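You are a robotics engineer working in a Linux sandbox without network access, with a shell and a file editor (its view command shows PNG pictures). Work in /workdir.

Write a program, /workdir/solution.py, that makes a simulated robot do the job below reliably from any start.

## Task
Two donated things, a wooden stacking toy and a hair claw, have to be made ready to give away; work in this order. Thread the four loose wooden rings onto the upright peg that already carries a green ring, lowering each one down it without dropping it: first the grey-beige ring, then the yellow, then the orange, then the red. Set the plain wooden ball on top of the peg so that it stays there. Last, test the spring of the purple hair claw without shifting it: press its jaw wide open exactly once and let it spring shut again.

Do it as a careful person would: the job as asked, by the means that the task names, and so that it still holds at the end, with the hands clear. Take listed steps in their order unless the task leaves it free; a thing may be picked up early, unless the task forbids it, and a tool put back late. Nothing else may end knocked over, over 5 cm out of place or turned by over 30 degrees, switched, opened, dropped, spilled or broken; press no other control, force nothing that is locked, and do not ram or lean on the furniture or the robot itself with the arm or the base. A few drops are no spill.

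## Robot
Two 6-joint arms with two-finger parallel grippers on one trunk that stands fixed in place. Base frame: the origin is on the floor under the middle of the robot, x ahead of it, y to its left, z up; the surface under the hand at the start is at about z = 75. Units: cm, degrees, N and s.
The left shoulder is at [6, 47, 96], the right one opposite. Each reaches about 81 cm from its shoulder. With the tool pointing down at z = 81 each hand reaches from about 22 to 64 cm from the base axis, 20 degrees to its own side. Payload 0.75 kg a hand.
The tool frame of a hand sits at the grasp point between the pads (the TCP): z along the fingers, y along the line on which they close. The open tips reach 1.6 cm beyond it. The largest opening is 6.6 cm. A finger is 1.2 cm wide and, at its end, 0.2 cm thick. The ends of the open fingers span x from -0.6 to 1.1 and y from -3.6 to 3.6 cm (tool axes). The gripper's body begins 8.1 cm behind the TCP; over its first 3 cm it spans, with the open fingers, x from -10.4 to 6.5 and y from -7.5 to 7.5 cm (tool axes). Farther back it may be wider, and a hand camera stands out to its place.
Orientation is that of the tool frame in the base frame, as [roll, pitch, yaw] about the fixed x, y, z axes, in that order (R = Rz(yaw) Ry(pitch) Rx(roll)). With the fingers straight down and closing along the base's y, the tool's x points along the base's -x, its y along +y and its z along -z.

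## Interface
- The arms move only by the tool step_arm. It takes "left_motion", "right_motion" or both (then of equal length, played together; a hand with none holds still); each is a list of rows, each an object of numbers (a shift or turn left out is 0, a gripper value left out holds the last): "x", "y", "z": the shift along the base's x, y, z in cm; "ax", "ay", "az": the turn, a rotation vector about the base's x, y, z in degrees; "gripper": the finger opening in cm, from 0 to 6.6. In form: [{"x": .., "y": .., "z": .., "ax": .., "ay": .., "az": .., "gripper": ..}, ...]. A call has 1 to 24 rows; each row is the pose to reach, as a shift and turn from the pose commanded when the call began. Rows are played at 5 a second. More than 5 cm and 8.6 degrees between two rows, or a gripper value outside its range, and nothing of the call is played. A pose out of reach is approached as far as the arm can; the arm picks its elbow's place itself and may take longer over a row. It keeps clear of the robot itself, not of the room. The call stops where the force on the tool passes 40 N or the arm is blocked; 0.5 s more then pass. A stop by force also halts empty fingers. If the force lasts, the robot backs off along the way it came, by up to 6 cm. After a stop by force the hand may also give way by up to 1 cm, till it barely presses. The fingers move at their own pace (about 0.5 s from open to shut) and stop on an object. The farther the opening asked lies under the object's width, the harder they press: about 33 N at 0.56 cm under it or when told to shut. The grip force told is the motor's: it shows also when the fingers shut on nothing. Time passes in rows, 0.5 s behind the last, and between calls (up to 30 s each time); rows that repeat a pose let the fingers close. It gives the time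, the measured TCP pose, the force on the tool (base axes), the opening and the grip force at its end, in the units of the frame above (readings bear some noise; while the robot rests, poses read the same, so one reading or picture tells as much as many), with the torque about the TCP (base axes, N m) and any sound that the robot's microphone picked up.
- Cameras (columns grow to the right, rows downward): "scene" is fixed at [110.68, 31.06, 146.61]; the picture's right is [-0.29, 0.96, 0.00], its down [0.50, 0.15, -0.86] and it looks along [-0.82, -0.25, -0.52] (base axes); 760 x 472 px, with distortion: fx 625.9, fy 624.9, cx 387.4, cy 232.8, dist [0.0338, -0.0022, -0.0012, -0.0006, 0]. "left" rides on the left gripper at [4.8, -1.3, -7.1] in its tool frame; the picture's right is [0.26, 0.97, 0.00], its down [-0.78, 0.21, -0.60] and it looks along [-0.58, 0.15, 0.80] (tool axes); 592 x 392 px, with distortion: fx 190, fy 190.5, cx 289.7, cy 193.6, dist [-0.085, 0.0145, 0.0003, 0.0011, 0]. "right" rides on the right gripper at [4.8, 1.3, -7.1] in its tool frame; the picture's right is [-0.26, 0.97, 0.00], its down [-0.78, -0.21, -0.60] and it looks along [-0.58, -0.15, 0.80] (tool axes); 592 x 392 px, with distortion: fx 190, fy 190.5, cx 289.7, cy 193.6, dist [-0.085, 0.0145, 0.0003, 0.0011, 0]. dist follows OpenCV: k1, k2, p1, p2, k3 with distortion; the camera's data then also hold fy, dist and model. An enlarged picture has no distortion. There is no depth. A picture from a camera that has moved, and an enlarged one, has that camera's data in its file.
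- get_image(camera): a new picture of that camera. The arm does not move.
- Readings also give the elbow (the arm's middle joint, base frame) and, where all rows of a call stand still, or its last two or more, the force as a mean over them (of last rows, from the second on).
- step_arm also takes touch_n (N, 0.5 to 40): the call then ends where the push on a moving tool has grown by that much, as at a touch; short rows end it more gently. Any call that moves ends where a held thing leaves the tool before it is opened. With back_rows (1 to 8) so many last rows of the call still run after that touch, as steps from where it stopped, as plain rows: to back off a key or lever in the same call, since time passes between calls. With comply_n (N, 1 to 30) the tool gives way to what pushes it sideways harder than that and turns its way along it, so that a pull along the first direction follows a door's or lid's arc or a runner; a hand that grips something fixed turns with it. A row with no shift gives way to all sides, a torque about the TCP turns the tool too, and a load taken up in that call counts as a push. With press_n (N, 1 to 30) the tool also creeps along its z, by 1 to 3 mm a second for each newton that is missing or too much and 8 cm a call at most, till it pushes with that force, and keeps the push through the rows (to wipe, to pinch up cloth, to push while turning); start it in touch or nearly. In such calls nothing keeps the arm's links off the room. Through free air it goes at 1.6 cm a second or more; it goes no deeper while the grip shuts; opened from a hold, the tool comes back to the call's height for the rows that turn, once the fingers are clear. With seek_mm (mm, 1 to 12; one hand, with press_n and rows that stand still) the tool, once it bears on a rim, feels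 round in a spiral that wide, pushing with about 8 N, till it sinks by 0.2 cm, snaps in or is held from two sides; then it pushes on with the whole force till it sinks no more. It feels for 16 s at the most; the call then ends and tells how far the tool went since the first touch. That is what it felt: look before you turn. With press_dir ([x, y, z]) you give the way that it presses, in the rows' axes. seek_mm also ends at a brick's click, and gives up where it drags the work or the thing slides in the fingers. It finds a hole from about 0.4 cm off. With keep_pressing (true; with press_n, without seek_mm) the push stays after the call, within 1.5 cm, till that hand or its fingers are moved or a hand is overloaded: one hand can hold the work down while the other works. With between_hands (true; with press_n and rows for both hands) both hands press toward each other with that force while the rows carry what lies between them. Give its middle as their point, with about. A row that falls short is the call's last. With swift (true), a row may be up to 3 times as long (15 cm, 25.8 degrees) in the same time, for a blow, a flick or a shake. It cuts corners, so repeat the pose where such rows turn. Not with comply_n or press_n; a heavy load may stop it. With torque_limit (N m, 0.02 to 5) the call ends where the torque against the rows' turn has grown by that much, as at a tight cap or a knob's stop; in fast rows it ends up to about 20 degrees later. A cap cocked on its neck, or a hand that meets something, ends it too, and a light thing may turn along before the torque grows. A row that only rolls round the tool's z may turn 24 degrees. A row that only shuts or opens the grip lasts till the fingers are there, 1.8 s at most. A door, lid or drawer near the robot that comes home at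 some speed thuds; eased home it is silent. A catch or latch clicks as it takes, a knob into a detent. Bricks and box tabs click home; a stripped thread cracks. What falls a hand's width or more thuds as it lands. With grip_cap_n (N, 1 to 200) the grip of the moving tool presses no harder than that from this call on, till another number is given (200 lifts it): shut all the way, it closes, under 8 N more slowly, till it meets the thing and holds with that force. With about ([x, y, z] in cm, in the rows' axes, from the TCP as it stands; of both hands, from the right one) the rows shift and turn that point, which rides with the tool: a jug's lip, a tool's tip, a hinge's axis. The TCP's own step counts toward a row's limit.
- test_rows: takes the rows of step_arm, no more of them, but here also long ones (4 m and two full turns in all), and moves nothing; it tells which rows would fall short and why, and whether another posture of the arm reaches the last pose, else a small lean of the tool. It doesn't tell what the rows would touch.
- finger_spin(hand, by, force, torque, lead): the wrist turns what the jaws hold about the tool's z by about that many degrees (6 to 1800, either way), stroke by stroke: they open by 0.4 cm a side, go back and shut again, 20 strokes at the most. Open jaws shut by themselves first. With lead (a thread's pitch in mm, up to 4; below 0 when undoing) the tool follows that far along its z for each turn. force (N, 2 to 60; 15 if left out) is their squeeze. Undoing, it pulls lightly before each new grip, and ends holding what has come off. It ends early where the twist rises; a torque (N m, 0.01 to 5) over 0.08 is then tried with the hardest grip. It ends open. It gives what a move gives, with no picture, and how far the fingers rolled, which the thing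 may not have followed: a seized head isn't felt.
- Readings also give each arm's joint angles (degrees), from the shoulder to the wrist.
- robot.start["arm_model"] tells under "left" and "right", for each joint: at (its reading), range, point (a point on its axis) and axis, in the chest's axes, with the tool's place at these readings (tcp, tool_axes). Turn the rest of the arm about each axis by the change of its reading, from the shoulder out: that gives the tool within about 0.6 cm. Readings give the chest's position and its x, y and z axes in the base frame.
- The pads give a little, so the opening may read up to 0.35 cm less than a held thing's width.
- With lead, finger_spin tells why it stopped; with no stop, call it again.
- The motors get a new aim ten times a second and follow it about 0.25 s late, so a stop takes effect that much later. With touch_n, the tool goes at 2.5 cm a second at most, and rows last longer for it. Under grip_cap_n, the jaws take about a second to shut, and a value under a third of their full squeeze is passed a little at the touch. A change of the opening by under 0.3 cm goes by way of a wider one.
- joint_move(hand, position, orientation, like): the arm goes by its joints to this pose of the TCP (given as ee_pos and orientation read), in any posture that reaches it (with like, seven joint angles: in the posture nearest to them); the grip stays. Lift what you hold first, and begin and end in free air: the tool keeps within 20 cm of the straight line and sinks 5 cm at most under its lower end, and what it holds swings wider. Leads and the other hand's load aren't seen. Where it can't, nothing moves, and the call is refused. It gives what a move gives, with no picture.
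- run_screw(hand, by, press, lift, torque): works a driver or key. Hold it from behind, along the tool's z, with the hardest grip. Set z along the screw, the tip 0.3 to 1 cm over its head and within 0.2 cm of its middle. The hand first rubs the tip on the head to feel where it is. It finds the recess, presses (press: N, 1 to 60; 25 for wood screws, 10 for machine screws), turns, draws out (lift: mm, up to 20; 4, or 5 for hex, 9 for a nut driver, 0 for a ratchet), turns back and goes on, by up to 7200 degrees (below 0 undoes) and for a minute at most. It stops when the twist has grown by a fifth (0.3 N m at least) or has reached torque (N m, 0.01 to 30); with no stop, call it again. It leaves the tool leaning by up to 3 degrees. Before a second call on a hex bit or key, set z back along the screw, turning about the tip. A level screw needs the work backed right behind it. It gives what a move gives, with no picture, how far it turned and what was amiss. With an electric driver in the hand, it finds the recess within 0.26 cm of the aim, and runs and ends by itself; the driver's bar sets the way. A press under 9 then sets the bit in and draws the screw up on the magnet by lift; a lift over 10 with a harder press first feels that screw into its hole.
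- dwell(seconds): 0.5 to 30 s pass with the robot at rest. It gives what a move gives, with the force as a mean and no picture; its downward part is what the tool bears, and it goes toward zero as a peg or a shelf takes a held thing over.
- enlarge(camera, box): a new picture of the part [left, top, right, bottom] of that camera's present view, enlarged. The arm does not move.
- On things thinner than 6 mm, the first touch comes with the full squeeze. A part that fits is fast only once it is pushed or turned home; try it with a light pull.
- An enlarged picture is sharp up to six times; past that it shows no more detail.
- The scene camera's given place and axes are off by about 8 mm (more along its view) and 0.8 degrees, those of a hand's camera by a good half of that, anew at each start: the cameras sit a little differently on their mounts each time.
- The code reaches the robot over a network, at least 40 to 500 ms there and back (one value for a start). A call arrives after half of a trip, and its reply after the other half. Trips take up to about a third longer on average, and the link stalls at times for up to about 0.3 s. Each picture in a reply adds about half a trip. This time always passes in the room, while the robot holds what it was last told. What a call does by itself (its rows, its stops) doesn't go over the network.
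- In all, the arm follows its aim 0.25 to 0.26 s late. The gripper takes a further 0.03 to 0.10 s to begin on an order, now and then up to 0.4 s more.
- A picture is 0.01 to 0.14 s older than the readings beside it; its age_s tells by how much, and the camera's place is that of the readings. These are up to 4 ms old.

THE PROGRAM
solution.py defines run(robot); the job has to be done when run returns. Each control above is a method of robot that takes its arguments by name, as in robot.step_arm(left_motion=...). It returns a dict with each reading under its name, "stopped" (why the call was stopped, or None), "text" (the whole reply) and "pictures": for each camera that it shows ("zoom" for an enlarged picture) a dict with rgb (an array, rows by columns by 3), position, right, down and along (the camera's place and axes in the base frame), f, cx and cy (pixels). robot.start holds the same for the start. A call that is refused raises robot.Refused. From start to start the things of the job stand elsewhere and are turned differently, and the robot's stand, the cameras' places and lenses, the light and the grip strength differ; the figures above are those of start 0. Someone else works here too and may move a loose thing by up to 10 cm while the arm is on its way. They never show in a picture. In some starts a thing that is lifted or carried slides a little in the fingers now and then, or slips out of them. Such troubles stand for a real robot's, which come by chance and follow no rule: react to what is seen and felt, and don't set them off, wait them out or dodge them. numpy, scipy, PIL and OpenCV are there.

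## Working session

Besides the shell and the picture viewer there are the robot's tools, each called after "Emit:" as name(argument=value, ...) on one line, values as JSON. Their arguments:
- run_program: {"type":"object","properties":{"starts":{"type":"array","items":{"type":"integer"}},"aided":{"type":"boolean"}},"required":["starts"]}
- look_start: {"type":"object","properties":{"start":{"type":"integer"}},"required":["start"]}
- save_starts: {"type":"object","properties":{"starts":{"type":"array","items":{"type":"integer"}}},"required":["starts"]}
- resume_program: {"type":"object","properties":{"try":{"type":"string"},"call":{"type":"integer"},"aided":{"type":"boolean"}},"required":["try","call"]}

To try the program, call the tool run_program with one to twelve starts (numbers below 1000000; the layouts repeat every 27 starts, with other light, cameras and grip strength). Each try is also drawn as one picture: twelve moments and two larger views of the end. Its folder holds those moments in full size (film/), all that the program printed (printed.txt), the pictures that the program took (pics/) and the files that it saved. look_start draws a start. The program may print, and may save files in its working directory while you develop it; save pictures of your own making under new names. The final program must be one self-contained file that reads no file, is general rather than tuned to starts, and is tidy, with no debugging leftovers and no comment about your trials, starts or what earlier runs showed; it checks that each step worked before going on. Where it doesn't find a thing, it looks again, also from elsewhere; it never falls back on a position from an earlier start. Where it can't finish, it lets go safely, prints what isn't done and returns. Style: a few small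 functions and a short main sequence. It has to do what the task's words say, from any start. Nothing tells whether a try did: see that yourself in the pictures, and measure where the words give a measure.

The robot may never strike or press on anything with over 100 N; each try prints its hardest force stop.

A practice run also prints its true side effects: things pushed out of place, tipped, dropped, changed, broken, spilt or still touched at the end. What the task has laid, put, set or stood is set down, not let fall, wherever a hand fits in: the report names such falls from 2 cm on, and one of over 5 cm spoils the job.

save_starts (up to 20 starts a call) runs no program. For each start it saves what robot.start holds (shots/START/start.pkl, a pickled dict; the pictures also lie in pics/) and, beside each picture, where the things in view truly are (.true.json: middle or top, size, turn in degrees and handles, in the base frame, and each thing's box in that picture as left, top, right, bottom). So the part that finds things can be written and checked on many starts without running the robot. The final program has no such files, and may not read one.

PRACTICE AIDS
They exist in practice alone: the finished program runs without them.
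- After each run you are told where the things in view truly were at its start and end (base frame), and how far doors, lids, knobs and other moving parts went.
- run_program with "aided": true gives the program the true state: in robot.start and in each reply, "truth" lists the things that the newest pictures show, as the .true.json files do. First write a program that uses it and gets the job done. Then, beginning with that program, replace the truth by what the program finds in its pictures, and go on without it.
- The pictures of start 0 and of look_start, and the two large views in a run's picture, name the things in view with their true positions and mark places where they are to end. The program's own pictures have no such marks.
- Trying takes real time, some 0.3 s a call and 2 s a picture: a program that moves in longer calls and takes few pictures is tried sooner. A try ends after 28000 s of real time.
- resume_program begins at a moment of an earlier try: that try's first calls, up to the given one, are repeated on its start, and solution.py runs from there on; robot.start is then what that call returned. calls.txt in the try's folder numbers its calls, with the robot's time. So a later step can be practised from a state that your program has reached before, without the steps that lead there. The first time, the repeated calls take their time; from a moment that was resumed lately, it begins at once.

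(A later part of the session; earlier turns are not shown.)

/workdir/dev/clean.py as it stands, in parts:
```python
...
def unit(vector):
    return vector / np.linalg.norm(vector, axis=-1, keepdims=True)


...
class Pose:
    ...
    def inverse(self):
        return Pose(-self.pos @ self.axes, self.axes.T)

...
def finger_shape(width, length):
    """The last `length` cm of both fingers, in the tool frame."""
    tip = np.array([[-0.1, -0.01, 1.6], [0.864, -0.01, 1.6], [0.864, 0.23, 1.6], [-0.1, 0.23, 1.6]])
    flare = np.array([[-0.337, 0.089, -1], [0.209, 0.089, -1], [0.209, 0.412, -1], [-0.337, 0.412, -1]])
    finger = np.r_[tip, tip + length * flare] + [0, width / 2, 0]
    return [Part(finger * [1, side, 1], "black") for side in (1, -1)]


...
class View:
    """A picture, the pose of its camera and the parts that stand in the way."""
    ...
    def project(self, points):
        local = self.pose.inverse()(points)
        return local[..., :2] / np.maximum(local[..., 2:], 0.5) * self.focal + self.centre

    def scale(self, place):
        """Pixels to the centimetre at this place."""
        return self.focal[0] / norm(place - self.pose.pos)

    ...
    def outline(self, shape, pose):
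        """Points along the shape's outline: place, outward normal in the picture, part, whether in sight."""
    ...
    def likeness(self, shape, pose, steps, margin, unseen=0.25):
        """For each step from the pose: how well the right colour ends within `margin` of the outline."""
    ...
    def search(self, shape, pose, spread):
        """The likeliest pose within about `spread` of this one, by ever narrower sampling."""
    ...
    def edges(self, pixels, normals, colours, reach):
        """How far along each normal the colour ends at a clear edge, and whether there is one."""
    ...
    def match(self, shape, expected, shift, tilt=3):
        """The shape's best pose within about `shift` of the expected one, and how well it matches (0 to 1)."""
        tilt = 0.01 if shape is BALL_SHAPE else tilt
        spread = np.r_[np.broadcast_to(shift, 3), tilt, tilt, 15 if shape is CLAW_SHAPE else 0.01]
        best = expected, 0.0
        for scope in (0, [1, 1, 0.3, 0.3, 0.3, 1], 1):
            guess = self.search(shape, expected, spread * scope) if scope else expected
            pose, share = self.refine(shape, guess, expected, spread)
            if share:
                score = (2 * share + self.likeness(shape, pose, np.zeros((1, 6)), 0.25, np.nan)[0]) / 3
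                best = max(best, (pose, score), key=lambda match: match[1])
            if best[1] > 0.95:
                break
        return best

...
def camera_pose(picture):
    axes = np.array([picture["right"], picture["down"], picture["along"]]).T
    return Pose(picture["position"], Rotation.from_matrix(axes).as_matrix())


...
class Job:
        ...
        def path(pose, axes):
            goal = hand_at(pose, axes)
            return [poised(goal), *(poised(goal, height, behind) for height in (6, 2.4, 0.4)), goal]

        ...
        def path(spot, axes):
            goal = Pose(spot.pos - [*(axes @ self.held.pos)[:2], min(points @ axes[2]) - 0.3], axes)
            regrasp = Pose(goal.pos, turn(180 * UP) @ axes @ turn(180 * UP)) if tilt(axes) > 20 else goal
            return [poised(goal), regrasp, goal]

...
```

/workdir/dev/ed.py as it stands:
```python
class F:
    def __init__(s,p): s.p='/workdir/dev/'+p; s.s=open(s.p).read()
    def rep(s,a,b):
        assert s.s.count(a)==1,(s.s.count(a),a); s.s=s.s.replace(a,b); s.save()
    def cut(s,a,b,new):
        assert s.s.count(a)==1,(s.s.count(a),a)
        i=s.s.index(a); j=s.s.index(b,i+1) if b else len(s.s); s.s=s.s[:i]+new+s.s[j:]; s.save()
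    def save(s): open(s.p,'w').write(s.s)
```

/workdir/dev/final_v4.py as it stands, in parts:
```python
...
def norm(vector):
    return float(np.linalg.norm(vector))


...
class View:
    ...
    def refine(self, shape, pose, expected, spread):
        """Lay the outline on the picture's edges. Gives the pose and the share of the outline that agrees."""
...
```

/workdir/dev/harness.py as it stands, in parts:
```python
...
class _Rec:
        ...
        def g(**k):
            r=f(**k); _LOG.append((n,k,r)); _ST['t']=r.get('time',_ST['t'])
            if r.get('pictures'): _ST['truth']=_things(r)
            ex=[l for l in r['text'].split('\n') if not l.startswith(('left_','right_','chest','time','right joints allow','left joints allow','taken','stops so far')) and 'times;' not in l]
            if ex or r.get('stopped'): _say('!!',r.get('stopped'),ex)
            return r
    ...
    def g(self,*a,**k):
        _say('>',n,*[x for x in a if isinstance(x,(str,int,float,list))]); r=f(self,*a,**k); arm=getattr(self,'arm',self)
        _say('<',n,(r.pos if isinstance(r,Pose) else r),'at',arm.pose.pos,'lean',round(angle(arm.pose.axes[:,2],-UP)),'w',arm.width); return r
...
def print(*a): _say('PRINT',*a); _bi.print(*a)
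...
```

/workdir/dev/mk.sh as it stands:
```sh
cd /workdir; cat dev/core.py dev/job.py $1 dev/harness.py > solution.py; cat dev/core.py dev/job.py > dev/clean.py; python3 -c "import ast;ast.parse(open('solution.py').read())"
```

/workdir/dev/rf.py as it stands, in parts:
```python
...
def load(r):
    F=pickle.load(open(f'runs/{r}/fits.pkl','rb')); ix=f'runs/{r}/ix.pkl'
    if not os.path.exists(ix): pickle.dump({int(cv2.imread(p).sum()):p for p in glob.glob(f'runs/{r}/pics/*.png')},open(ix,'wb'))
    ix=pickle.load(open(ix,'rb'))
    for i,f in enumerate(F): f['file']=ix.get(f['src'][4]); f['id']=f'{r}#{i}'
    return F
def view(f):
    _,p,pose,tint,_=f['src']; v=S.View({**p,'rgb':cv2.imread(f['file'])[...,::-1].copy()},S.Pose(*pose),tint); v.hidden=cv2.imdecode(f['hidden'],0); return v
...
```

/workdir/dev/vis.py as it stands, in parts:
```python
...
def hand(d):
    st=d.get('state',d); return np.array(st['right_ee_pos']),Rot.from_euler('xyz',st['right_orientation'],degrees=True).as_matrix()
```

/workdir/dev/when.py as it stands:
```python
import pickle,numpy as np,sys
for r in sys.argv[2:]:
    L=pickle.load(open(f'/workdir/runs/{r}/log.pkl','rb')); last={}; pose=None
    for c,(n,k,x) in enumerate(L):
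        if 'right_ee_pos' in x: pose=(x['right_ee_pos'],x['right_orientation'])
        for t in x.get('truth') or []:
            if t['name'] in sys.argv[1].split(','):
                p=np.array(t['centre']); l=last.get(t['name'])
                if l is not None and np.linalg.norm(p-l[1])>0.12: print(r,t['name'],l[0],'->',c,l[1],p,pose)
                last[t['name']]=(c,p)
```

Emit:
run_program(starts=[1002,1000], aided=true)

```text
start 1002: the program ran to its end; ended at 375 s after 224 calls; force stops 0; side effects: none; picture: runs/041_start1002/film.png
truly, at the start (base frame, cm): stacking ring middle [59.1, -22.6, 75.9], turned -118.0 degrees; stacking peg middle [44.0, -28.0, 81.3], turned -90.0 degrees; stacking ring middle [45.9, -19.2, 75.9], turned -103.0 degrees; stacking ring middle [39.6, -38.0, 75.9], turned -126.0 degrees; stacking ring middle [34.3, -29.5, 75.9], turned 87.0 degrees; wooden ball middle [57.9, -0.5, 77.2], turned 164.0 degrees; hair claw jaw middle [40.8, -5.0, 76.7], turned to -0.0 degrees (shut 0.0, open 60.0); packing card middle [52.0, 54.0, 75.0], turned -90.0 degrees; stacking ring middle [44.0, -28.0, 77.7], turned -90.0 degrees; nail polish bottle cap middle [58.1, -61.7, 79.5], turned -90.0 degrees; gift box lid middle [59.9, 22.0, 83.9], turned -88.0 degrees; rice cake bag middle [38.6, -68.9, 76.4], turned -167.0 degrees; ink pad middle [64.0, 50.0, 75.8], turned -90.0 degrees; rubber stamp middle [62.0, 60.0, 78.9], turned -90.0 degrees; nail polish bottle cap middle [57.5, -64.7, 79.5], turned -90.0 degrees; nail polish bottle cap middle [62.3, -60.5, 79.5], turned -90.0 degrees
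truly, at the end (base frame, cm): stacking ring middle [43.5, -28.3, 79.6], turned -136.0 degrees; stacking peg middle [43.7, -28.2, 81.3], turned -91.0 degrees; stacking ring middle [43.6, -28.2, 81.4], turned -11.0 degrees; stacking ring middle [43.7, -28.3, 83.3], turned 174.0 degrees; stacking ring middle [43.7, -28.2, 85.1], turned 140.0 degrees; wooden ball middle [43.8, -28.1, 88.3], turned 131.0 degrees; hair claw jaw middle [40.9, -4.9, 76.7], turned to -0.0 degrees (shut 0.0, open 60.0); hair claw middle [38.4, -4.9, 77.2], turned -91.0 degrees; stacking ring middle [43.7, -28.2, 77.7], turned -91.0 degrees; gift box lid middle [59.9, 22.0, 83.9], turned -88.0 degrees; packing card middle [52.0, 54.0, 75.0], turned -90.0 degrees; gift box middle [59.9, 22.0, 79.8], turned -88.0 degrees; ink pad middle [64.0, 50.0, 75.8], turned -90.0 degrees; rubber stamp middle [62.0, 60.0, 78.9], turned -90.0 degrees; song book middle [61.1, -38.0, 75.6], turned -102.0 degrees
truly, parts that move: hair claw jaw turns from 0 (shut) to 60 (open) degrees: -0 at the start, -0 to 60 on the way, -0 at the end; rear wheels turns from 0 (shut) to 360 (open) degrees: -0 at the start, -0 to -0 on the way, -0 at the end; front wheels turns from 0 (shut) to 360 (open) degrees: -0 at the start, -0 to -0 on the way, -0 at the end

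start 1000: the program ran to its end; ended at 398 s after 300 calls; force stops 0; side effects: none; picture: runs/041_start1000/film.png
truly, at the start (base frame, cm): stacking ring middle [58.2, -15.8, 75.9], turned -144.0 degrees; stacking peg middle [34.0, -23.0, 81.3], turned -90.0 degrees; stacking ring middle [37.0, -13.0, 75.9], turned -90.0 degrees; stacking ring middle [27.7, -32.1, 75.9], turned 46.0 degrees; stacking ring middle [24.3, -22.6, 75.9], turned 22.0 degrees; wooden ball middle [52.3, -2.1, 77.2], turned 76.0 degrees; hair claw jaw middle [30.8, 0.0, 76.7], turned to -0.0 degrees (shut 0.0, open 60.0); hair claw middle [28.4, 0.0, 77.2], turned -90.0 degrees; gift box lid middle [49.9, 27.0, 83.9], turned -88.0 degrees; stacking ring middle [34.0, -23.0, 77.7], turned -90.0 degrees; gift box middle [49.9, 27.0, 79.8], turned -88.0 degrees; nail polish bottle cap middle [48.1, -56.7, 79.5], turned -90.0 degrees
truly, at the end (base frame, cm): stacking ring middle [33.9, -23.1, 79.6], turned -144.0 degrees; stacking peg middle [34.0, -23.0, 81.3], turned -90.0 degrees; stacking ring middle [33.8, -23.1, 81.4], turned -41.0 degrees; stacking ring middle [33.8, -23.1, 83.3], turned -32.0 degrees; stacking ring middle [33.9, -23.0, 85.1], turned -80.0 degrees; wooden ball middle [34.0, -23.1, 88.3], turned 72.0 degrees; hair claw jaw middle [30.9, 0.0, 76.7], turned to -0.0 degrees (shut 0.0, open 60.0); hair claw middle [28.4, 0.0, 77.2], turned -89.0 degrees; stacking ring middle [33.9, -23.0, 77.7], turned -90.0 degrees; gift box lid middle [49.9, 27.0, 83.9], turned -88.0 degrees; packing card middle [42.0, 59.0, 75.0], turned -90.0 degrees; ink pad middle [54.0, 55.0, 75.8], turned -90.0 degrees; gift box middle [49.9, 27.0, 79.8],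 turned -88.0 degrees; rubber stamp middle [52.0, 65.0, 78.9], turned -90.0 degrees; song book middle [51.1, -33.0, 75.6], turned -102.0 degrees
truly, parts that move: hair claw jaw turns from 0 (shut) to 60 (open) degrees: -0 at the start, -0 to 60 on the way, -0 at the end; rear wheels turns from 0 (shut) to 360 (open) degrees: -0 at the start, -0 to -0 on the way, -0 at the end; front wheels turns from 0 (shut) to 360 (open) degrees: -0 at the start, -0 to -0 on the way, -0 at the end
Trying again: the yellow ring is not where it was.
```

```bash
cd /workdir; awk '/> pick ball/{f=1} f' runs/041_start1002/out.txt | grep -E 'fit#.* ball|HOLE|< pick' | cut -c1-170; echo; grep -c test_rows runs/04*/calls.txt; grep -E '< pick|PRINT' runs/041_start1000/out.txt | cut -c1-150; python3 dev/when.py 'stacking peg' 041_start1002 | head; grep -E 'fit#.* ball' runs/032_start221/out.txt | grep -E 'share 0\.[45]' | cut -c1-200
```

```text
160   263s   fit#131 ball share 1.00 like 1.00 ok d [-0.27 -0.47 -0.61] [-0.  0.  0.] err [ 0.75  0.03 -0.76] true [57.9, -0.5, 77.2] tilt 0
161   263s   fit#133 ball share 0.90 like 1.00 ok d [-0.43 -1.14 -0.46] [-0. -0. -0.] err [ 0.6  -0.64 -0.61] true [57.9, -0.5, 77.2] tilt 0
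164   269s   fit#134 ball share 0.96 like 1.00 ok d [-0.12  0.23  0.03] [ 0.  0. -0.] err [ 0.48 -0.4  -0.58] true [57.9, -0.5, 77.2] tilt 0
167   273s   fit#135 ball share 0.93 like 0.99 ok d [-0.11  0.03  0.03] [-0. -0.  0.] err [ 0.38 -0.37 -0.55] true [57.9, -0.5, 77.2] tilt 0
169   276s   fit#136 ball share 0.94 like 0.94 ok d [-0.13 -0.09 -0.01] [ 0.  0. -0.] err [ 0.24 -0.46 -0.56] true [57.9, -0.5, 77.2] tilt 0
175   285s   fit#137 ball share 0.96 like 0.94 ok d [0.01 0.06 0.03] [0. 0. 0.] err [ 0.25 -0.4  -0.53] true [57.9, -0.5, 77.2] tilt 0
177   292s < pick None at [53.47 -5.36 96.21] lean 39 w 4.43
180   299s   fit#138 ball share 0.70 like 0.96 ok d [1.66 2.08 0.6 ] [-0.  0.  0.] err [1.69 1.7  0.59] true [36.1, -14.8, 107.6] tilt 53
180   299s HOLE shade 0.35 view 9 tilt 54 true 53
180   299s HOLE off by 6 in hand [ 0.63 -0.11  0.77]
184   306s   fit#139 ball share 0.99 like 0.80 ok d [ 0.03 -0.02  0.01] [-0.  0.  0.] err [ 0.53 -0.71 -0.29] true [38.4, -28.1, 94.9] tilt 3
186   310s   fit#141 ball share 0.99 like 0.80 ok d [0.01 0.   0.  ] [-0. -0.  0.] err [ 0.58 -0.77 -0.35] true [44.7, -28.6, 92.2] tilt 1
194   324s   fit#143 ball share 0.92 like 0.80 ok d [-0.  0. -0.] [-0. -0.  0.] err [ 0.76 -0.78 -0.29] true [43.8, -28.2, 90.3] tilt 1
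194   324s   fit#144 ball share 0.92 like 0.80 ok d [-0.  0. -0.] [-0. -0.  0.] err [ 0.76 -0.78 -0.29] true [43.8, -28.2, 90.3] tilt 1
196   328s   fit#146 ball share 0.97 like 0.84 ok d [-0.04  0.   -0.  ] [-0. -0.  0.] err [ 0.86 -0.84 -0.29] true [43.6, -28.2, 88.6] tilt 1
198   332s   fit#148 ball share 0.99 like 0.83 ok d [-0.  0.  0.] [ 0. -0.  0.] err [ 0.88 -0.88 -0.28] true [43.8, -28.1, 88.6] tilt 1

runs/040_start1000/calls.txt:92
runs/040_start1001/calls.txt:12
runs/040_start1002/calls.txt:15
runs/040_start1003/calls.txt:12
runs/040_start1004/calls.txt:12
runs/040_start1005/calls.txt:12
runs/040_start1006/calls.txt:24
runs/040_start1007/calls.txt:92
runs/040_start1008/calls.txt:13
runs/040_start1009/calls.txt:41
runs/040_start1010/calls.txt:12
runs/040_start1011/calls.txt:12
runs/041_start1000/calls.txt:93
runs/041_start1002/calls.txt:11
 27    42s < pick None at [ 57.27 -16.62  96.01] lean 25 w 6.28
 58    95s PRINT Trying again: the yellow ring is not where it was.
 75   127s < pick None at [ 44.65 -15.36  95.91] lean 20 w 5.63
110   188s < pick None at [ 28.28 -32.34  96.01] lean 20 w 5.01
227   267s < pick None at [ 22.13 -20.53  96.08] lean 10 w 4.76
259   325s < pick None at [50.88 -4.86 95.91] lean 29 w 4.35
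041_start1002 stacking peg 77 -> 78 [ 44.  -28.1  81.3] [ 43.8 -28.1  81.3] ([43.93, -28.43, 84.32], [-179.7, 17.2, -152.6])
041_start1002 stacking peg 151 -> 152 [ 43.7 -28.2  81.3] [ 43.6 -28.2  81.4] ([43.63, -28.51, 85.96], [-180.0, 15.1, -152.7])
041_start1002 stacking peg 153 -> 154 [ 43.6 -28.2  81.4] [ 43.7 -28.2  81.3] ([43.56, -28.48, 85.96], [179.8, 15.0, -152.8])
214   436s   fit#173 ball share 0.54 like 0.94 ok d [ 0.46 -0.02  0.47] [ 0. -0. -0.] err [ 0.28  0.4  -0.12] true [38.7, -27.0, 89.4] tilt 34
249   506s   fit#194 ball share 0.48 like 0.81 NO d [0.41 0.23 0.23] [-0. -0.  0.] err [ 0.33  0.46 -0.23] true [39.0, -27.1, 94.9] tilt 133
338   696s   fit#236 ball share 0.41 like 0.62 NO d [-0.    0.03  0.08] [-0. -0.  0.] err [6.8  4.03 0.08] true [66.4, -37.6, 77.2] tilt 151
```

```bash
cd /workdir; cat runs/040_start1002/pics/218_zoom.json; echo; cat > /tmp/b.py <<'E'
import pickle,json,sys,cv2,numpy as np
sys.path.insert(0,'dev')
import clean as C
np.set_printoptions(precision=2,suppress=True)
F=pickle.load(open('runs/041_start1002/fits.pkl','rb')); x=F[139]; tint=x['src'][3]; print(tint)
L=pickle.load(open('runs/041_start1002/log.pkl','rb'))
cam=C.Pose(*x['src'][2]); rel=cam.inverse()(x['got'][0]); print('041 held in camera',rel)
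cam=C.Pose(*F[137]['src'][2]); print('041 before grip',cam.inverse()(F[137]['got'][0]))
out=[]
for n in (208,218,226,260,263):
    p=json.load(open(f'runs/040_start1002/pics/{n}_zoom.json')); p['rgb']=cv2.imread(f'runs/040_start1002/pics/{n}_zoom.png')[...,::-1].copy()
    pose=C.camera_pose(p); v=C.View(p,pose,tint)
    q,s=v.match(C.BALL_SHAPE,C.Pose(pose(rel)),.7)
    print(n,pose.inverse()(q.pos),round(s,2),'like',v.likeness(C.BALL_SHAPE,q,np.zeros((1,6)),.25,np.nan))
    im=v.rgb[...,::-1].copy(); im[v.masks['ball']>0,1]+=50
    for u in v.project(v.outline(C.BALL_SHAPE,q)[0]): cv2.circle(im,tuple(int(a) for a in u),1,(0,0,255),-1)
    c=v.project(q.pos).astype(int); r=int(3.2*v.scale(q.pos)); im=cv2.copyMakeBorder(im,300,300,300,300,0); out.append(cv2.resize(im[c[1]-r+300:c[1]+r+300,c[0]-r+300:c[0]+r+300],(300,300)))
cv2.imwrite('view/b.png',np.hstack(out))
E
python3 /tmp/b.py
```

```text
{"position": [30.8, -28.28, 98.2], "right": [0.0876, 0.9887, 0.1214], "down": [0.3025, -0.1425, 0.9424], "along": [0.9491, -0.0458, -0.3116], "f": 270.7, "cx": 280.0, "cy": 304.3, "age_s": 0.025}
[0.61 0.58 0.53]
041 held in camera [ 0.52 -0.77  9.92]
041 before grip [ 0.47 -0.87  9.87]
208 [ 0.57 -0.84  9.79] 0.94 like [0.95]
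218 [ 0.5  -0.63  9.74] 0.83 like [0.78]
226 [ 0.52 -0.61  9.79] 0.83 like [0.8]
260 [ 0.5  -0.72  9.78] 0.94 like [0.94]
263 [ 0.5  -0.73  9.78] 0.94 like [0.93]
```

View /workdir/view/b.png

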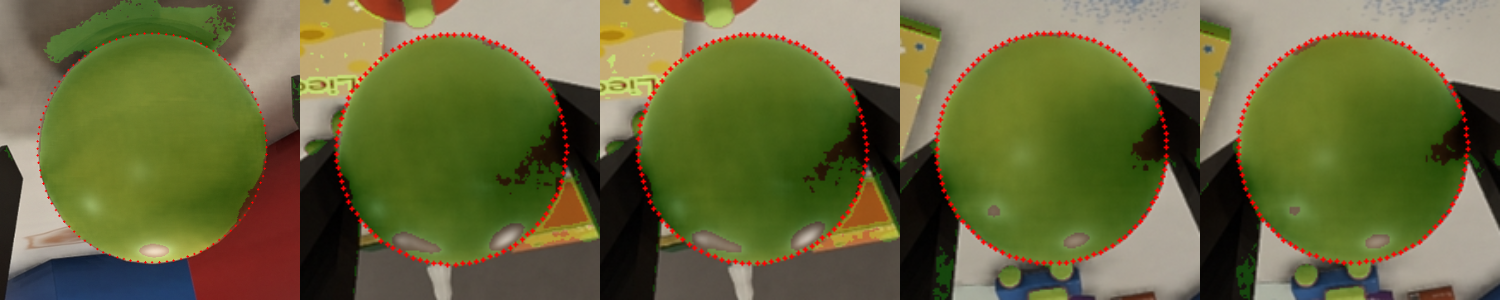

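```bash
cd /workdir; cat > /tmp/b2.py <<'E'
import pickle,json,sys,cv2,numpy as np
sys.path.insert(0,'dev')
import clean as C
np.set_printoptions(precision=2,suppress=True)
F=pickle.load(open('runs/041_start1002/fits.pkl','rb')); x=F[139]; tint=x['src'][3]
L=pickle.load(open('runs/041_start1002/log.pkl','rb'))
cam=C.Pose(*x['src'][2]); rel=cam.inverse()(x['got'][0]); print('exp',cam.inverse()(x['expected'][0]))
skew=cam.axes@C.camera_pose(x['src'][1]).axes.T
r=L[183][2]; hand=C.Pose(r['right_ee_pos'],skew@C.Rotation.from_euler('xyz',r['right_orientation'],degrees=True).as_matrix())
h=cam.inverse()@hand; print('held',hand.inverse()(x['got'][0]))
out=[]; rg=np.random.default_rng(1)
for n in (218,226):
  for d in [np.zeros(3),np.array([.05,.02,-.1])]+[rg.normal(0,.15,3) for _ in range(4)]:
    p=json.load(open(f'runs/040_start1002/pics/{n}_zoom.json')); p['rgb']=cv2.imread(f'runs/040_start1002/pics/{n}_zoom.png')[...,::-1].copy()
    pose=C.camera_pose(p); v=C.View(p,pose,tint,[(pose@h)(q.points) for q in C.finger_shape(4.43,6)])
    q,s=v.match(C.BALL_SHAPE,C.Pose(pose(rel+d)),.3)
    print(n,d,pose.inverse()(q.pos),round(s,2),'like',v.likeness(C.BALL_SHAPE,q,np.zeros((1,6)),.25,np.nan))
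  im=cv2.resize(v.rgb[...,::-1],None,fx=4,fy=4,interpolation=cv2.INTER_CUBIC); im=(255*(im/255)**.6).astype(np.uint8)
  pl,nm,_,seen=v.outline(C.BALL_SHAPE,q); px=v.project(pl); g,cl=v.edges(px,nm,np.array(['ball']*len(px)),2.5); print(g[seen].round(1))
  for u,s in zip(px,seen): cv2.circle(im,tuple(int(4*a+2) for a in u),1,(0,0,255) if s else (255,0,0),-1)
  c=(4*v.project(q.pos)).astype(int); r=int(4*2.8*v.scale(q.pos)); out.append(cv2.resize(im[c[1]-r:c[1]+r,c[0]-r:c[0]+r],(620,620)))
cv2.imwrite('view/b.png',np.hstack(out))
E
python3 /tmp/b2.py
```

```text
exp [ 0.54 -0.78  9.89]
held [ 0.36 -0.02  0.65]
218 [0. 0. 0.] [ 0.5  -0.63  9.74] 0.89 like [0.78]
218 [ 0.05  0.02 -0.1 ] [ 0.5  -0.63  9.74] 0.89 like [0.78]
218 [0.05 0.12 0.05] [ 0.5  -0.63  9.74] 0.89 like [0.78]
218 [-0.2   0.14  0.07] [ 0.5  -0.63  9.74] 0.89 like [0.78]
218 [-0.08  0.09  0.05] [ 0.5  -0.63  9.74] 0.89 like [0.78]
218 [0.04 0.   0.08] [ 0.5  -0.63  9.74] 0.89 like [0.78]
[ 0.3  0.  -0.2 -0.  -0.1 -0.3  0.3  0.2 -0.  -0.2  0.4  0.  -0.2 -9.3
  0.2  0.4  0.1  0.1  0.1 -0.   0.1  0.1 -0.1 -0.3 -0.2 -0.2 -0.   0.2
  0.1  0.1  0.3 -0.2  0.5 -0.5 -0.6 -0.4  0.3  0.3  0.2 -1.1 -0.5 -0.1
  1.3 -0.6  1.7  0.5 -0.2 -0.2 -0.8 -0.4 -0.1  0.2  0.3  0.2  0.3  0.2
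  0.4  0.2  0.2 -0.1 -0.1 -0.1  0.2 -0.1 -0.1 -0.1  0.1 -0.1 -0.2 -0.2
 -0.  -0.1]
226 [0. 0. 0.] [ 0.52 -0.61  9.79] 0.89 like [0.79]
226 [ 0.05  0.02 -0.1 ] [ 0.52 -0.61  9.79] 0.89 like [0.79]
226 [-0.11 -0.02 -0.07] [ 0.52 -0.61  9.79] 0.89 like [0.79]
226 [ 0.09  0.01 -0.04] [ 0.52 -0.61  9.79] 0.89 like [0.79]
226 [-0.12 -0.04  0.  ] [ 0.53 -0.73 10.13] 0.72 like [0.88]
226 [-0.04  0.19  0.15] [ 0.52 -0.61  9.79] 0.88 like [0.79]
[ 0.1  0.1 -0.3 -0.  -0.1 -0.3  0.5  0.2 -0.  -0.4  0.5  0.2  0.  -4.1
  0.4  0.4  0.1  0.   0.1  0.1  0.1  0.4 -0.3 -0.4 -0.1  0.   0.   0.
  0.   0.  -0.  -0.   1.1 -0.3 -0.5 -0.2  0.4  0.3 -1.  -0.6 -0.8  1.7
 -0.5  2.1  1.1 -0.1 -0.  -0.5 -0.1  0.1  0.2  0.3  0.3  0.4  0.3  0.3
  0.4  0.4  0.  -0.1 -0.  -0.  -0.1 -0.1 -0.1  0.  -0.1 -0.3 -0.3 -0.2
 -0.2]
```

View /workdir/view/b.png

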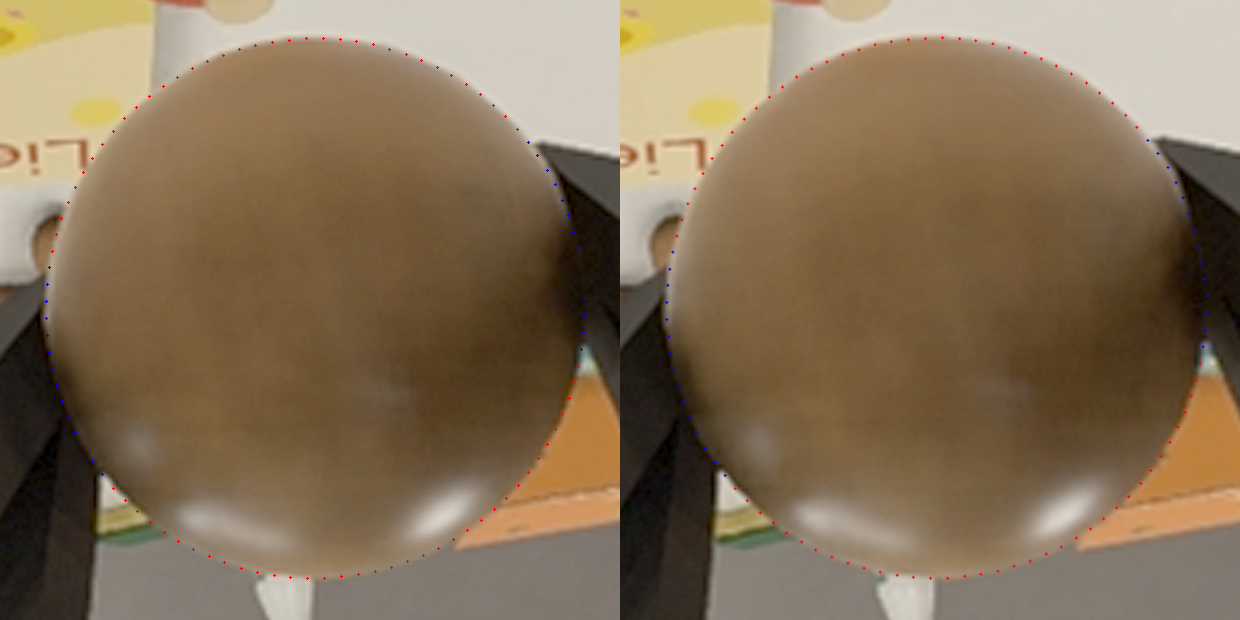

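```bash
cd /workdir; cat dev/rf.py; echo ------; cat dev/bench.py; nproc
```

```text
import sys,pickle,glob,os,cv2,numpy as np,time
sys.path.insert(0,'dev'); import clean as S
from multiprocessing import Pool
cv2.setNumThreads(1)
np.set_printoptions(precision=2,suppress=True,linewidth=200)
def load(r):
    F=pickle.load(open(f'runs/{r}/fits.pkl','rb')); ix=f'runs/{r}/ix.pkl'
    if not os.path.exists(ix): pickle.dump({int(cv2.imread(p).sum()):p for p in glob.glob(f'runs/{r}/pics/*.png')},open(ix,'wb'))
    ix=pickle.load(open(ix,'rb'))
    for i,f in enumerate(F): f['file']=ix.get(f['src'][4]); f['id']=f'{r}#{i}'
    return F
def view(f):
    _,p,pose,tint,_=f['src']; v=S.View({**p,'rgb':cv2.imread(f['file'])[...,::-1].copy()},S.Pose(*pose),tint); v.hidden=cv2.imdecode(f['hidden'],0); return v
def shape(f):
    n=f['name']
    if n=='peg': return S.peg_shape(list(S.RING_RADIUS)[:f['parts']-3]+['ball']*bool(f.get('ball')))
    return {'ball':S.BALL_SHAPE,'claw':S.CLAW_SHAPE}.get(n) or S.ring_shape(n)[-f['parts']:]
def refit(f,draw=False):
    v=view(f); sh=shape(f); R=[]; o=v.refine
    def g(*a,**k): R.append(o(*a,**k)); return R[-1]
    v.refine=g; p,score=v.match(sh,S.Pose(*f['expected']),*f['a'],**f['k']); out=score>S.GOOD_MATCH; share=next((r[1] for r in R if r[0] is p),0)
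    lk=v.likeness(sh,p,np.zeros((1,6)),.25,np.nan)[0] if share else 0
    im=None
    if draw:
        im=v.rgb[...,::-1].copy(); pl,_,_,seen=v.outline(sh,p)
        for u,s in zip(v.project(pl),seen): cv2.circle(im,tuple(int(round(np.clip(x,-1e4,1e4))) for x in u),1,(0,255,0) if s else (255,0,255),-1)
        cv2.putText(im,f"{f['id']} {share:.2f} {lk:.2f}",(4,im.shape[0]-8),0,.8,(0,0,255),2)
    return dict(pos=p.pos,axes=p.axes,share=share,like=lk,ok=bool(out),im=im)
------
import sys,pickle,glob,os,cv2,numpy as np,time
sys.path.insert(0,'dev'); import clean as S
from multiprocessing import Pool
cv2.setNumThreads(1)
np.set_printoptions(precision=2,suppress=True,linewidth=200)
def load(r):
    F=pickle.load(open(f'runs/{r}/fits.pkl','rb')); ix=f'runs/{r}/ix.pkl'
    if not os.path.exists(ix): pickle.dump({int(cv2.imread(p).sum()):p for p in glob.glob(f'runs/{r}/pics/*.png')},open(ix,'wb'))
    ix=pickle.load(open(ix,'rb'))
    for i,f in enumerate(F): f['file']=ix.get(f['src'][4]); f['id']=f'{r}#{i}'
    return F
def view(f):
    _,p,pose,tint,_=f['src']; v=S.View({**p,'rgb':cv2.imread(f['file'])[...,::-1].copy()},S.Pose(*pose),tint); v.hidden=cv2.imdecode(f['hidden'],0); return v
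def shape(f):
    n=f['name']
    if n=='peg': return S.peg_shape(list(S.RING_RADIUS)[:f['parts']-3]+['ball']*bool(f.get('ball')))
    return {'ball':S.BALL_SHAPE,'claw':S.CLAW_SHAPE}.get(n) or S.ring_shape(n)[-f['parts']:]
def refit(f,draw=False):
    v=view(f); sh=shape(f); R=[]; o=v.refine
    def g(*a,**k): R.append(o(*a,**k)); return R[-1]
    v.refine=g; p,score=v.match(sh,S.Pose(*f['expected']),*f['a'],**f['k']); out=score>S.GOOD_MATCH; share=next((r[1] for r in R if r[0] is p),0)
    lk=v.likeness(sh,p,np.zeros((1,6)),.25,np.nan)[0] if share else 0
    im=None
    if draw:
        im=v.rgb[...,::-1].copy(); pl,_,_,seen=v.outline(sh,p)
        for u,s in zip(v.project(pl),seen): cv2.circle(im,tuple(int(round(np.clip(x,-1e4,1e4))) for x in u),1,(0,255,0) if s else (255,0,255),-1)
        cv2.putText(im,f"{f['id']} {share:.2f} {lk:.2f}",(4,im.shape[0]-8),0,.8,(0,0,255),2)
    return dict(pos=p.pos,axes=p.axes,share=share,like=lk,ok=bool(out),im=im)
def pairs(runs):
    P=[]
    for r in runs:
        F=load(r)
        for a,b in zip(F,F[1:]):
            if 'measure' in a['by'] and b['name']=='peg' and a['name']!='peg' and a['src'][0]==b['src'][0] and b['true'] is not None and a['true'] is not None and a['file']: P.append((a,b))
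    return P
def rel(ab):
    a,b=ab; u=b['true'][:2]-a['src'][2][0][:2]; u/=np.hypot(*u); M=np.array([[u[0],u[1],0],[-u[1],u[0],0],[0,0,1]]); A,B=refit(a),refit(b)
    return M@(A['pos']-B['pos']-a['true']+b['true']),A,B
if __name__=='__main__':
    P=[p for p in pairs(sys.argv[1:]) if p[0]['true'][2]-S.HEIGHT[p[0]['name']]>87.65]; t=time.time(); O=Pool(2).map(rel,P); G={}
    for (a,b),(e,A,B) in zip(P,O):
        gap=a['true'][2]-S.HEIGHT[a['name']]-87.6; G.setdefault(('far' if gap>4 else 'near' if gap>1.3 else 'over',a['name']),[]).append((e,A,B,b['id']))
    for k in sorted(G):
        E=np.array([g[0] for g in G[k]])*10
        print(k,len(E),'mean',E.mean(0).round(1),'sd',E.std(0).round(1),'min share',round(min(g[1]['share'] for g in G[k]),2),round(min(g[2]['share'] for g in G[k]),2),'like',round(min(g[2]['like'] for g in G[k]),2),[g[3] for g in G[k] if not(g[1]['ok'] and g[2]['ok'])])
    print(time.time()-t)
2
```

```bash
cd /workdir/dev; python3 - <<'E'
from ed import F
F('core.py').rep("""        best = expected, 0.0
        for scope in (0, [1, 1, 0.3, 0.3, 0.3, 1], 1):
            guess = self.search(shape, expected, spread * scope) if scope else expected
""","""        nearer = expected + 0.5 * unit(self.pose.pos - expected.pos)  # its outline passes outside gleams near the rim
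        best = expected, 0.0
        for start, scope in ((expected, 0), (nearer, 0), (expected, [1, 1, 0.3, 0.3, 0.3, 1]), (expected, 1)):
            guess = self.search(shape, start, spread * scope) if scope else start
""")
E
cd ..; sh dev/mk.sh; cat > /tmp/b3.py <<'E'
import pickle,json,sys,cv2,numpy as np
sys.path.insert(0,'dev')
import clean as N, final_v4 as O
C=N
np.set_printoptions(precision=2,suppress=True,linewidth=200)
F=pickle.load(open('runs/041_start1002/fits.pkl','rb')); x=F[139]; tint=x['src'][3]
L=pickle.load(open('runs/041_start1002/log.pkl','rb'))
cam=C.Pose(*x['src'][2]); rel=cam.inverse()(x['got'][0])
skew=cam.axes@C.camera_pose(x['src'][1]).axes.T
r=L[183][2]; hand=C.Pose(r['right_ee_pos'],skew@C.Rotation.from_euler('xyz',r['right_orientation'],degrees=True).as_matrix())
h=cam.inverse()@hand
for n in (218,226):
  for C in (O,N):
    rg=np.random.default_rng(1)
    p=json.load(open(f'runs/040_start1002/pics/{n}_zoom.json')); p['rgb']=cv2.imread(f'runs/040_start1002/pics/{n}_zoom.png')[...,::-1].copy()
    pose=C.camera_pose(p); v=C.View(p,pose,tint,[(pose@h)(q.points) for q in C.finger_shape(4.43,6)])
    S=[v.match(C.BALL_SHAPE,C.Pose(pose(rel+rg.normal(0,.15,3))),.3)[1] for _ in range(40)]
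    print(n,C.__name__,np.sort(S)[:20])
E
python3 /tmp/b3.py
```

```text
218 final_v4 [0.62 0.65 0.65 0.67 0.67 0.69 0.7  0.72 0.72 0.72 0.72 0.72 0.72 0.72 0.72 0.89 0.89 0.89 0.89 0.89]
218 clean [0.62 0.65 0.65 0.67 0.67 0.69 0.7  0.72 0.72 0.72 0.72 0.89 0.89 0.89 0.89 0.89 0.89 0.89 0.89 0.89]
226 final_v4 [0.63 0.64 0.64 0.64 0.64 0.64 0.68 0.68 0.68 0.68 0.69 0.7  0.72 0.88 0.88 0.88 0.88 0.88 0.88 0.88]
226 clean [0.63 0.64 0.64 0.64 0.64 0.64 0.68 0.68 0.68 0.69 0.7  0.72 0.88 0.88 0.88 0.88 0.88 0.88 0.88 0.88]
```

```bash
cd /workdir; cat > /tmp/b4.py <<'E'
import pickle,json,sys,cv2,numpy as np,glob,os
sys.path.insert(0,'dev')
import final_v4 as C, rf
rf.S=C
from multiprocessing import Pool
np.set_printoptions(precision=2,suppress=True,linewidth=200)
F=pickle.load(open('runs/041_start1002/fits.pkl','rb')); x=F[139]; tint=x['src'][3]
L=pickle.load(open('runs/041_start1002/log.pkl','rb'))
cam=C.Pose(*x['src'][2]); rel=cam.inverse()(x['got'][0])
skew=cam.axes@C.camera_pose(x['src'][1]).axes.T
r=L[183][2]; hand=C.Pose(r['right_ee_pos'],skew@C.Rotation.from_euler('xyz',r['right_orientation'],degrees=True).as_matrix())
h=cam.inverse()@hand
def mk(c):
    if isinstance(c,dict): return rf.view(c),c['got'][0]
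    p=json.load(open(f'runs/040_start1002/pics/{c}_zoom.json')); p['rgb']=cv2.imread(f'runs/040_start1002/pics/{c}_zoom.png')[...,::-1].copy()
    pose=C.camera_pose(p); return C.View(p,pose,tint,[(pose@h)(q.points) for q in C.finger_shape(4.43,6)]),pose([.51,-.62,9.76])
def plain(v,e): return v.match(C.BALL_SHAPE,e,.3)
def fill(v,e):
    m=np.uint8(v.masks['ball']); cv2.drawContours(v.masks['ball'],cv2.findContours(m,cv2.RETR_EXTERNAL,cv2.CHAIN_APPROX_SIMPLE)[0],-1,1,-1)
    return plain(v,e)
def nudge(v,e):
    best=plain(v,e); p0=best[0]; sp=np.r_[.3,.3,.3,.01,.01,.01]
    for d in np.r_[v.pose.axes.T[:2],-v.pose.axes.T[:2]]:
        if best[1]>.95: break
        pose,share=v.refine(C.BALL_SHAPE,p0+.3*d,e,sp)
        s=(2*share+v.likeness(C.BALL_SHAPE,pose,np.zeros((1,6)),.25,np.nan)[0])/3
        if s>best[1]: best=pose,s
    return best
def job(c):
    out=[]
    for m in (plain,fill,nudge):
        v,pos=mk(c); rg=np.random.default_rng(1)
        R=[m(v,C.Pose(pos+rg.normal(0,.25,3))) for _ in range(6 if isinstance(c,dict) else 40)]
        out.append([(s,C.norm(p.pos-pos)) for p,s in R])
    return np.array(out)
cases=[218,226]
for d in sorted(glob.glob('runs/0[234]*/fits.pkl')):
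    r=d.split('/')[1]
    if int(r[:3])>=27 and os.path.isdir(f'runs/{r}/pics'):
        cases+=[f for f in rf.load(r) if f['name']=='ball' and 'look_past_load' in f['by'] and not f['k'] and f['file']][:2]
print(len(cases))
O=Pool(2).map(job,cases)
for c,o in zip(cases,O):
    if (o[...,1]>.2).any() or o[...,0].min()<.75: print(c['id'] if isinstance(c,dict) else c,'wrong',(o[...,1]>.2).sum(1),'min',o[...,0].min(1),'max',o[...,0].max(1))
E
time python3 /tmp/b4.py
```

```text
58
218 wrong [13 13  5] min [0.56 0.57 0.66] max [0.92 0.92 0.92]
226 wrong [15 15  3] min [0.55 0.56 0.63] max [0.92 0.93 0.92]
028_start110#151 wrong [1 0 1] min [0.69 0.97 0.69] max [0.95 0.97 0.95]
real	2m25.197s
user	3m52.089s
sys	0m14.667s
```

```bash
cd /workdir/dev; python3 - <<'E'
from ed import F
F('core.py').rep("""        nearer = expected + 0.5 * unit(self.pose.pos - expected.pos)  # its outline passes outside gleams near the rim
        best = expected, 0.0
        for start, scope in ((expected, 0), (nearer, 0), (expected, [1, 1, 0.3, 0.3, 0.3, 1]), (expected, 1)):
            guess = self.search(shape, start, spread * scope) if scope else start
""","""        best = expected, 0.0
        for scope in (0, [1, 1, 0.3, 0.3, 0.3, 1], 1):
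            guess = self.search(shape, expected, spread * scope) if scope else expected
""")
E
cd ..; sh dev/mk.sh; cp dev/clean.py solution.py; cmp solution.py dev/final_v4.py && cmp solution.py runs/040_start1000/solution.py && echo same
```

```text
same
```

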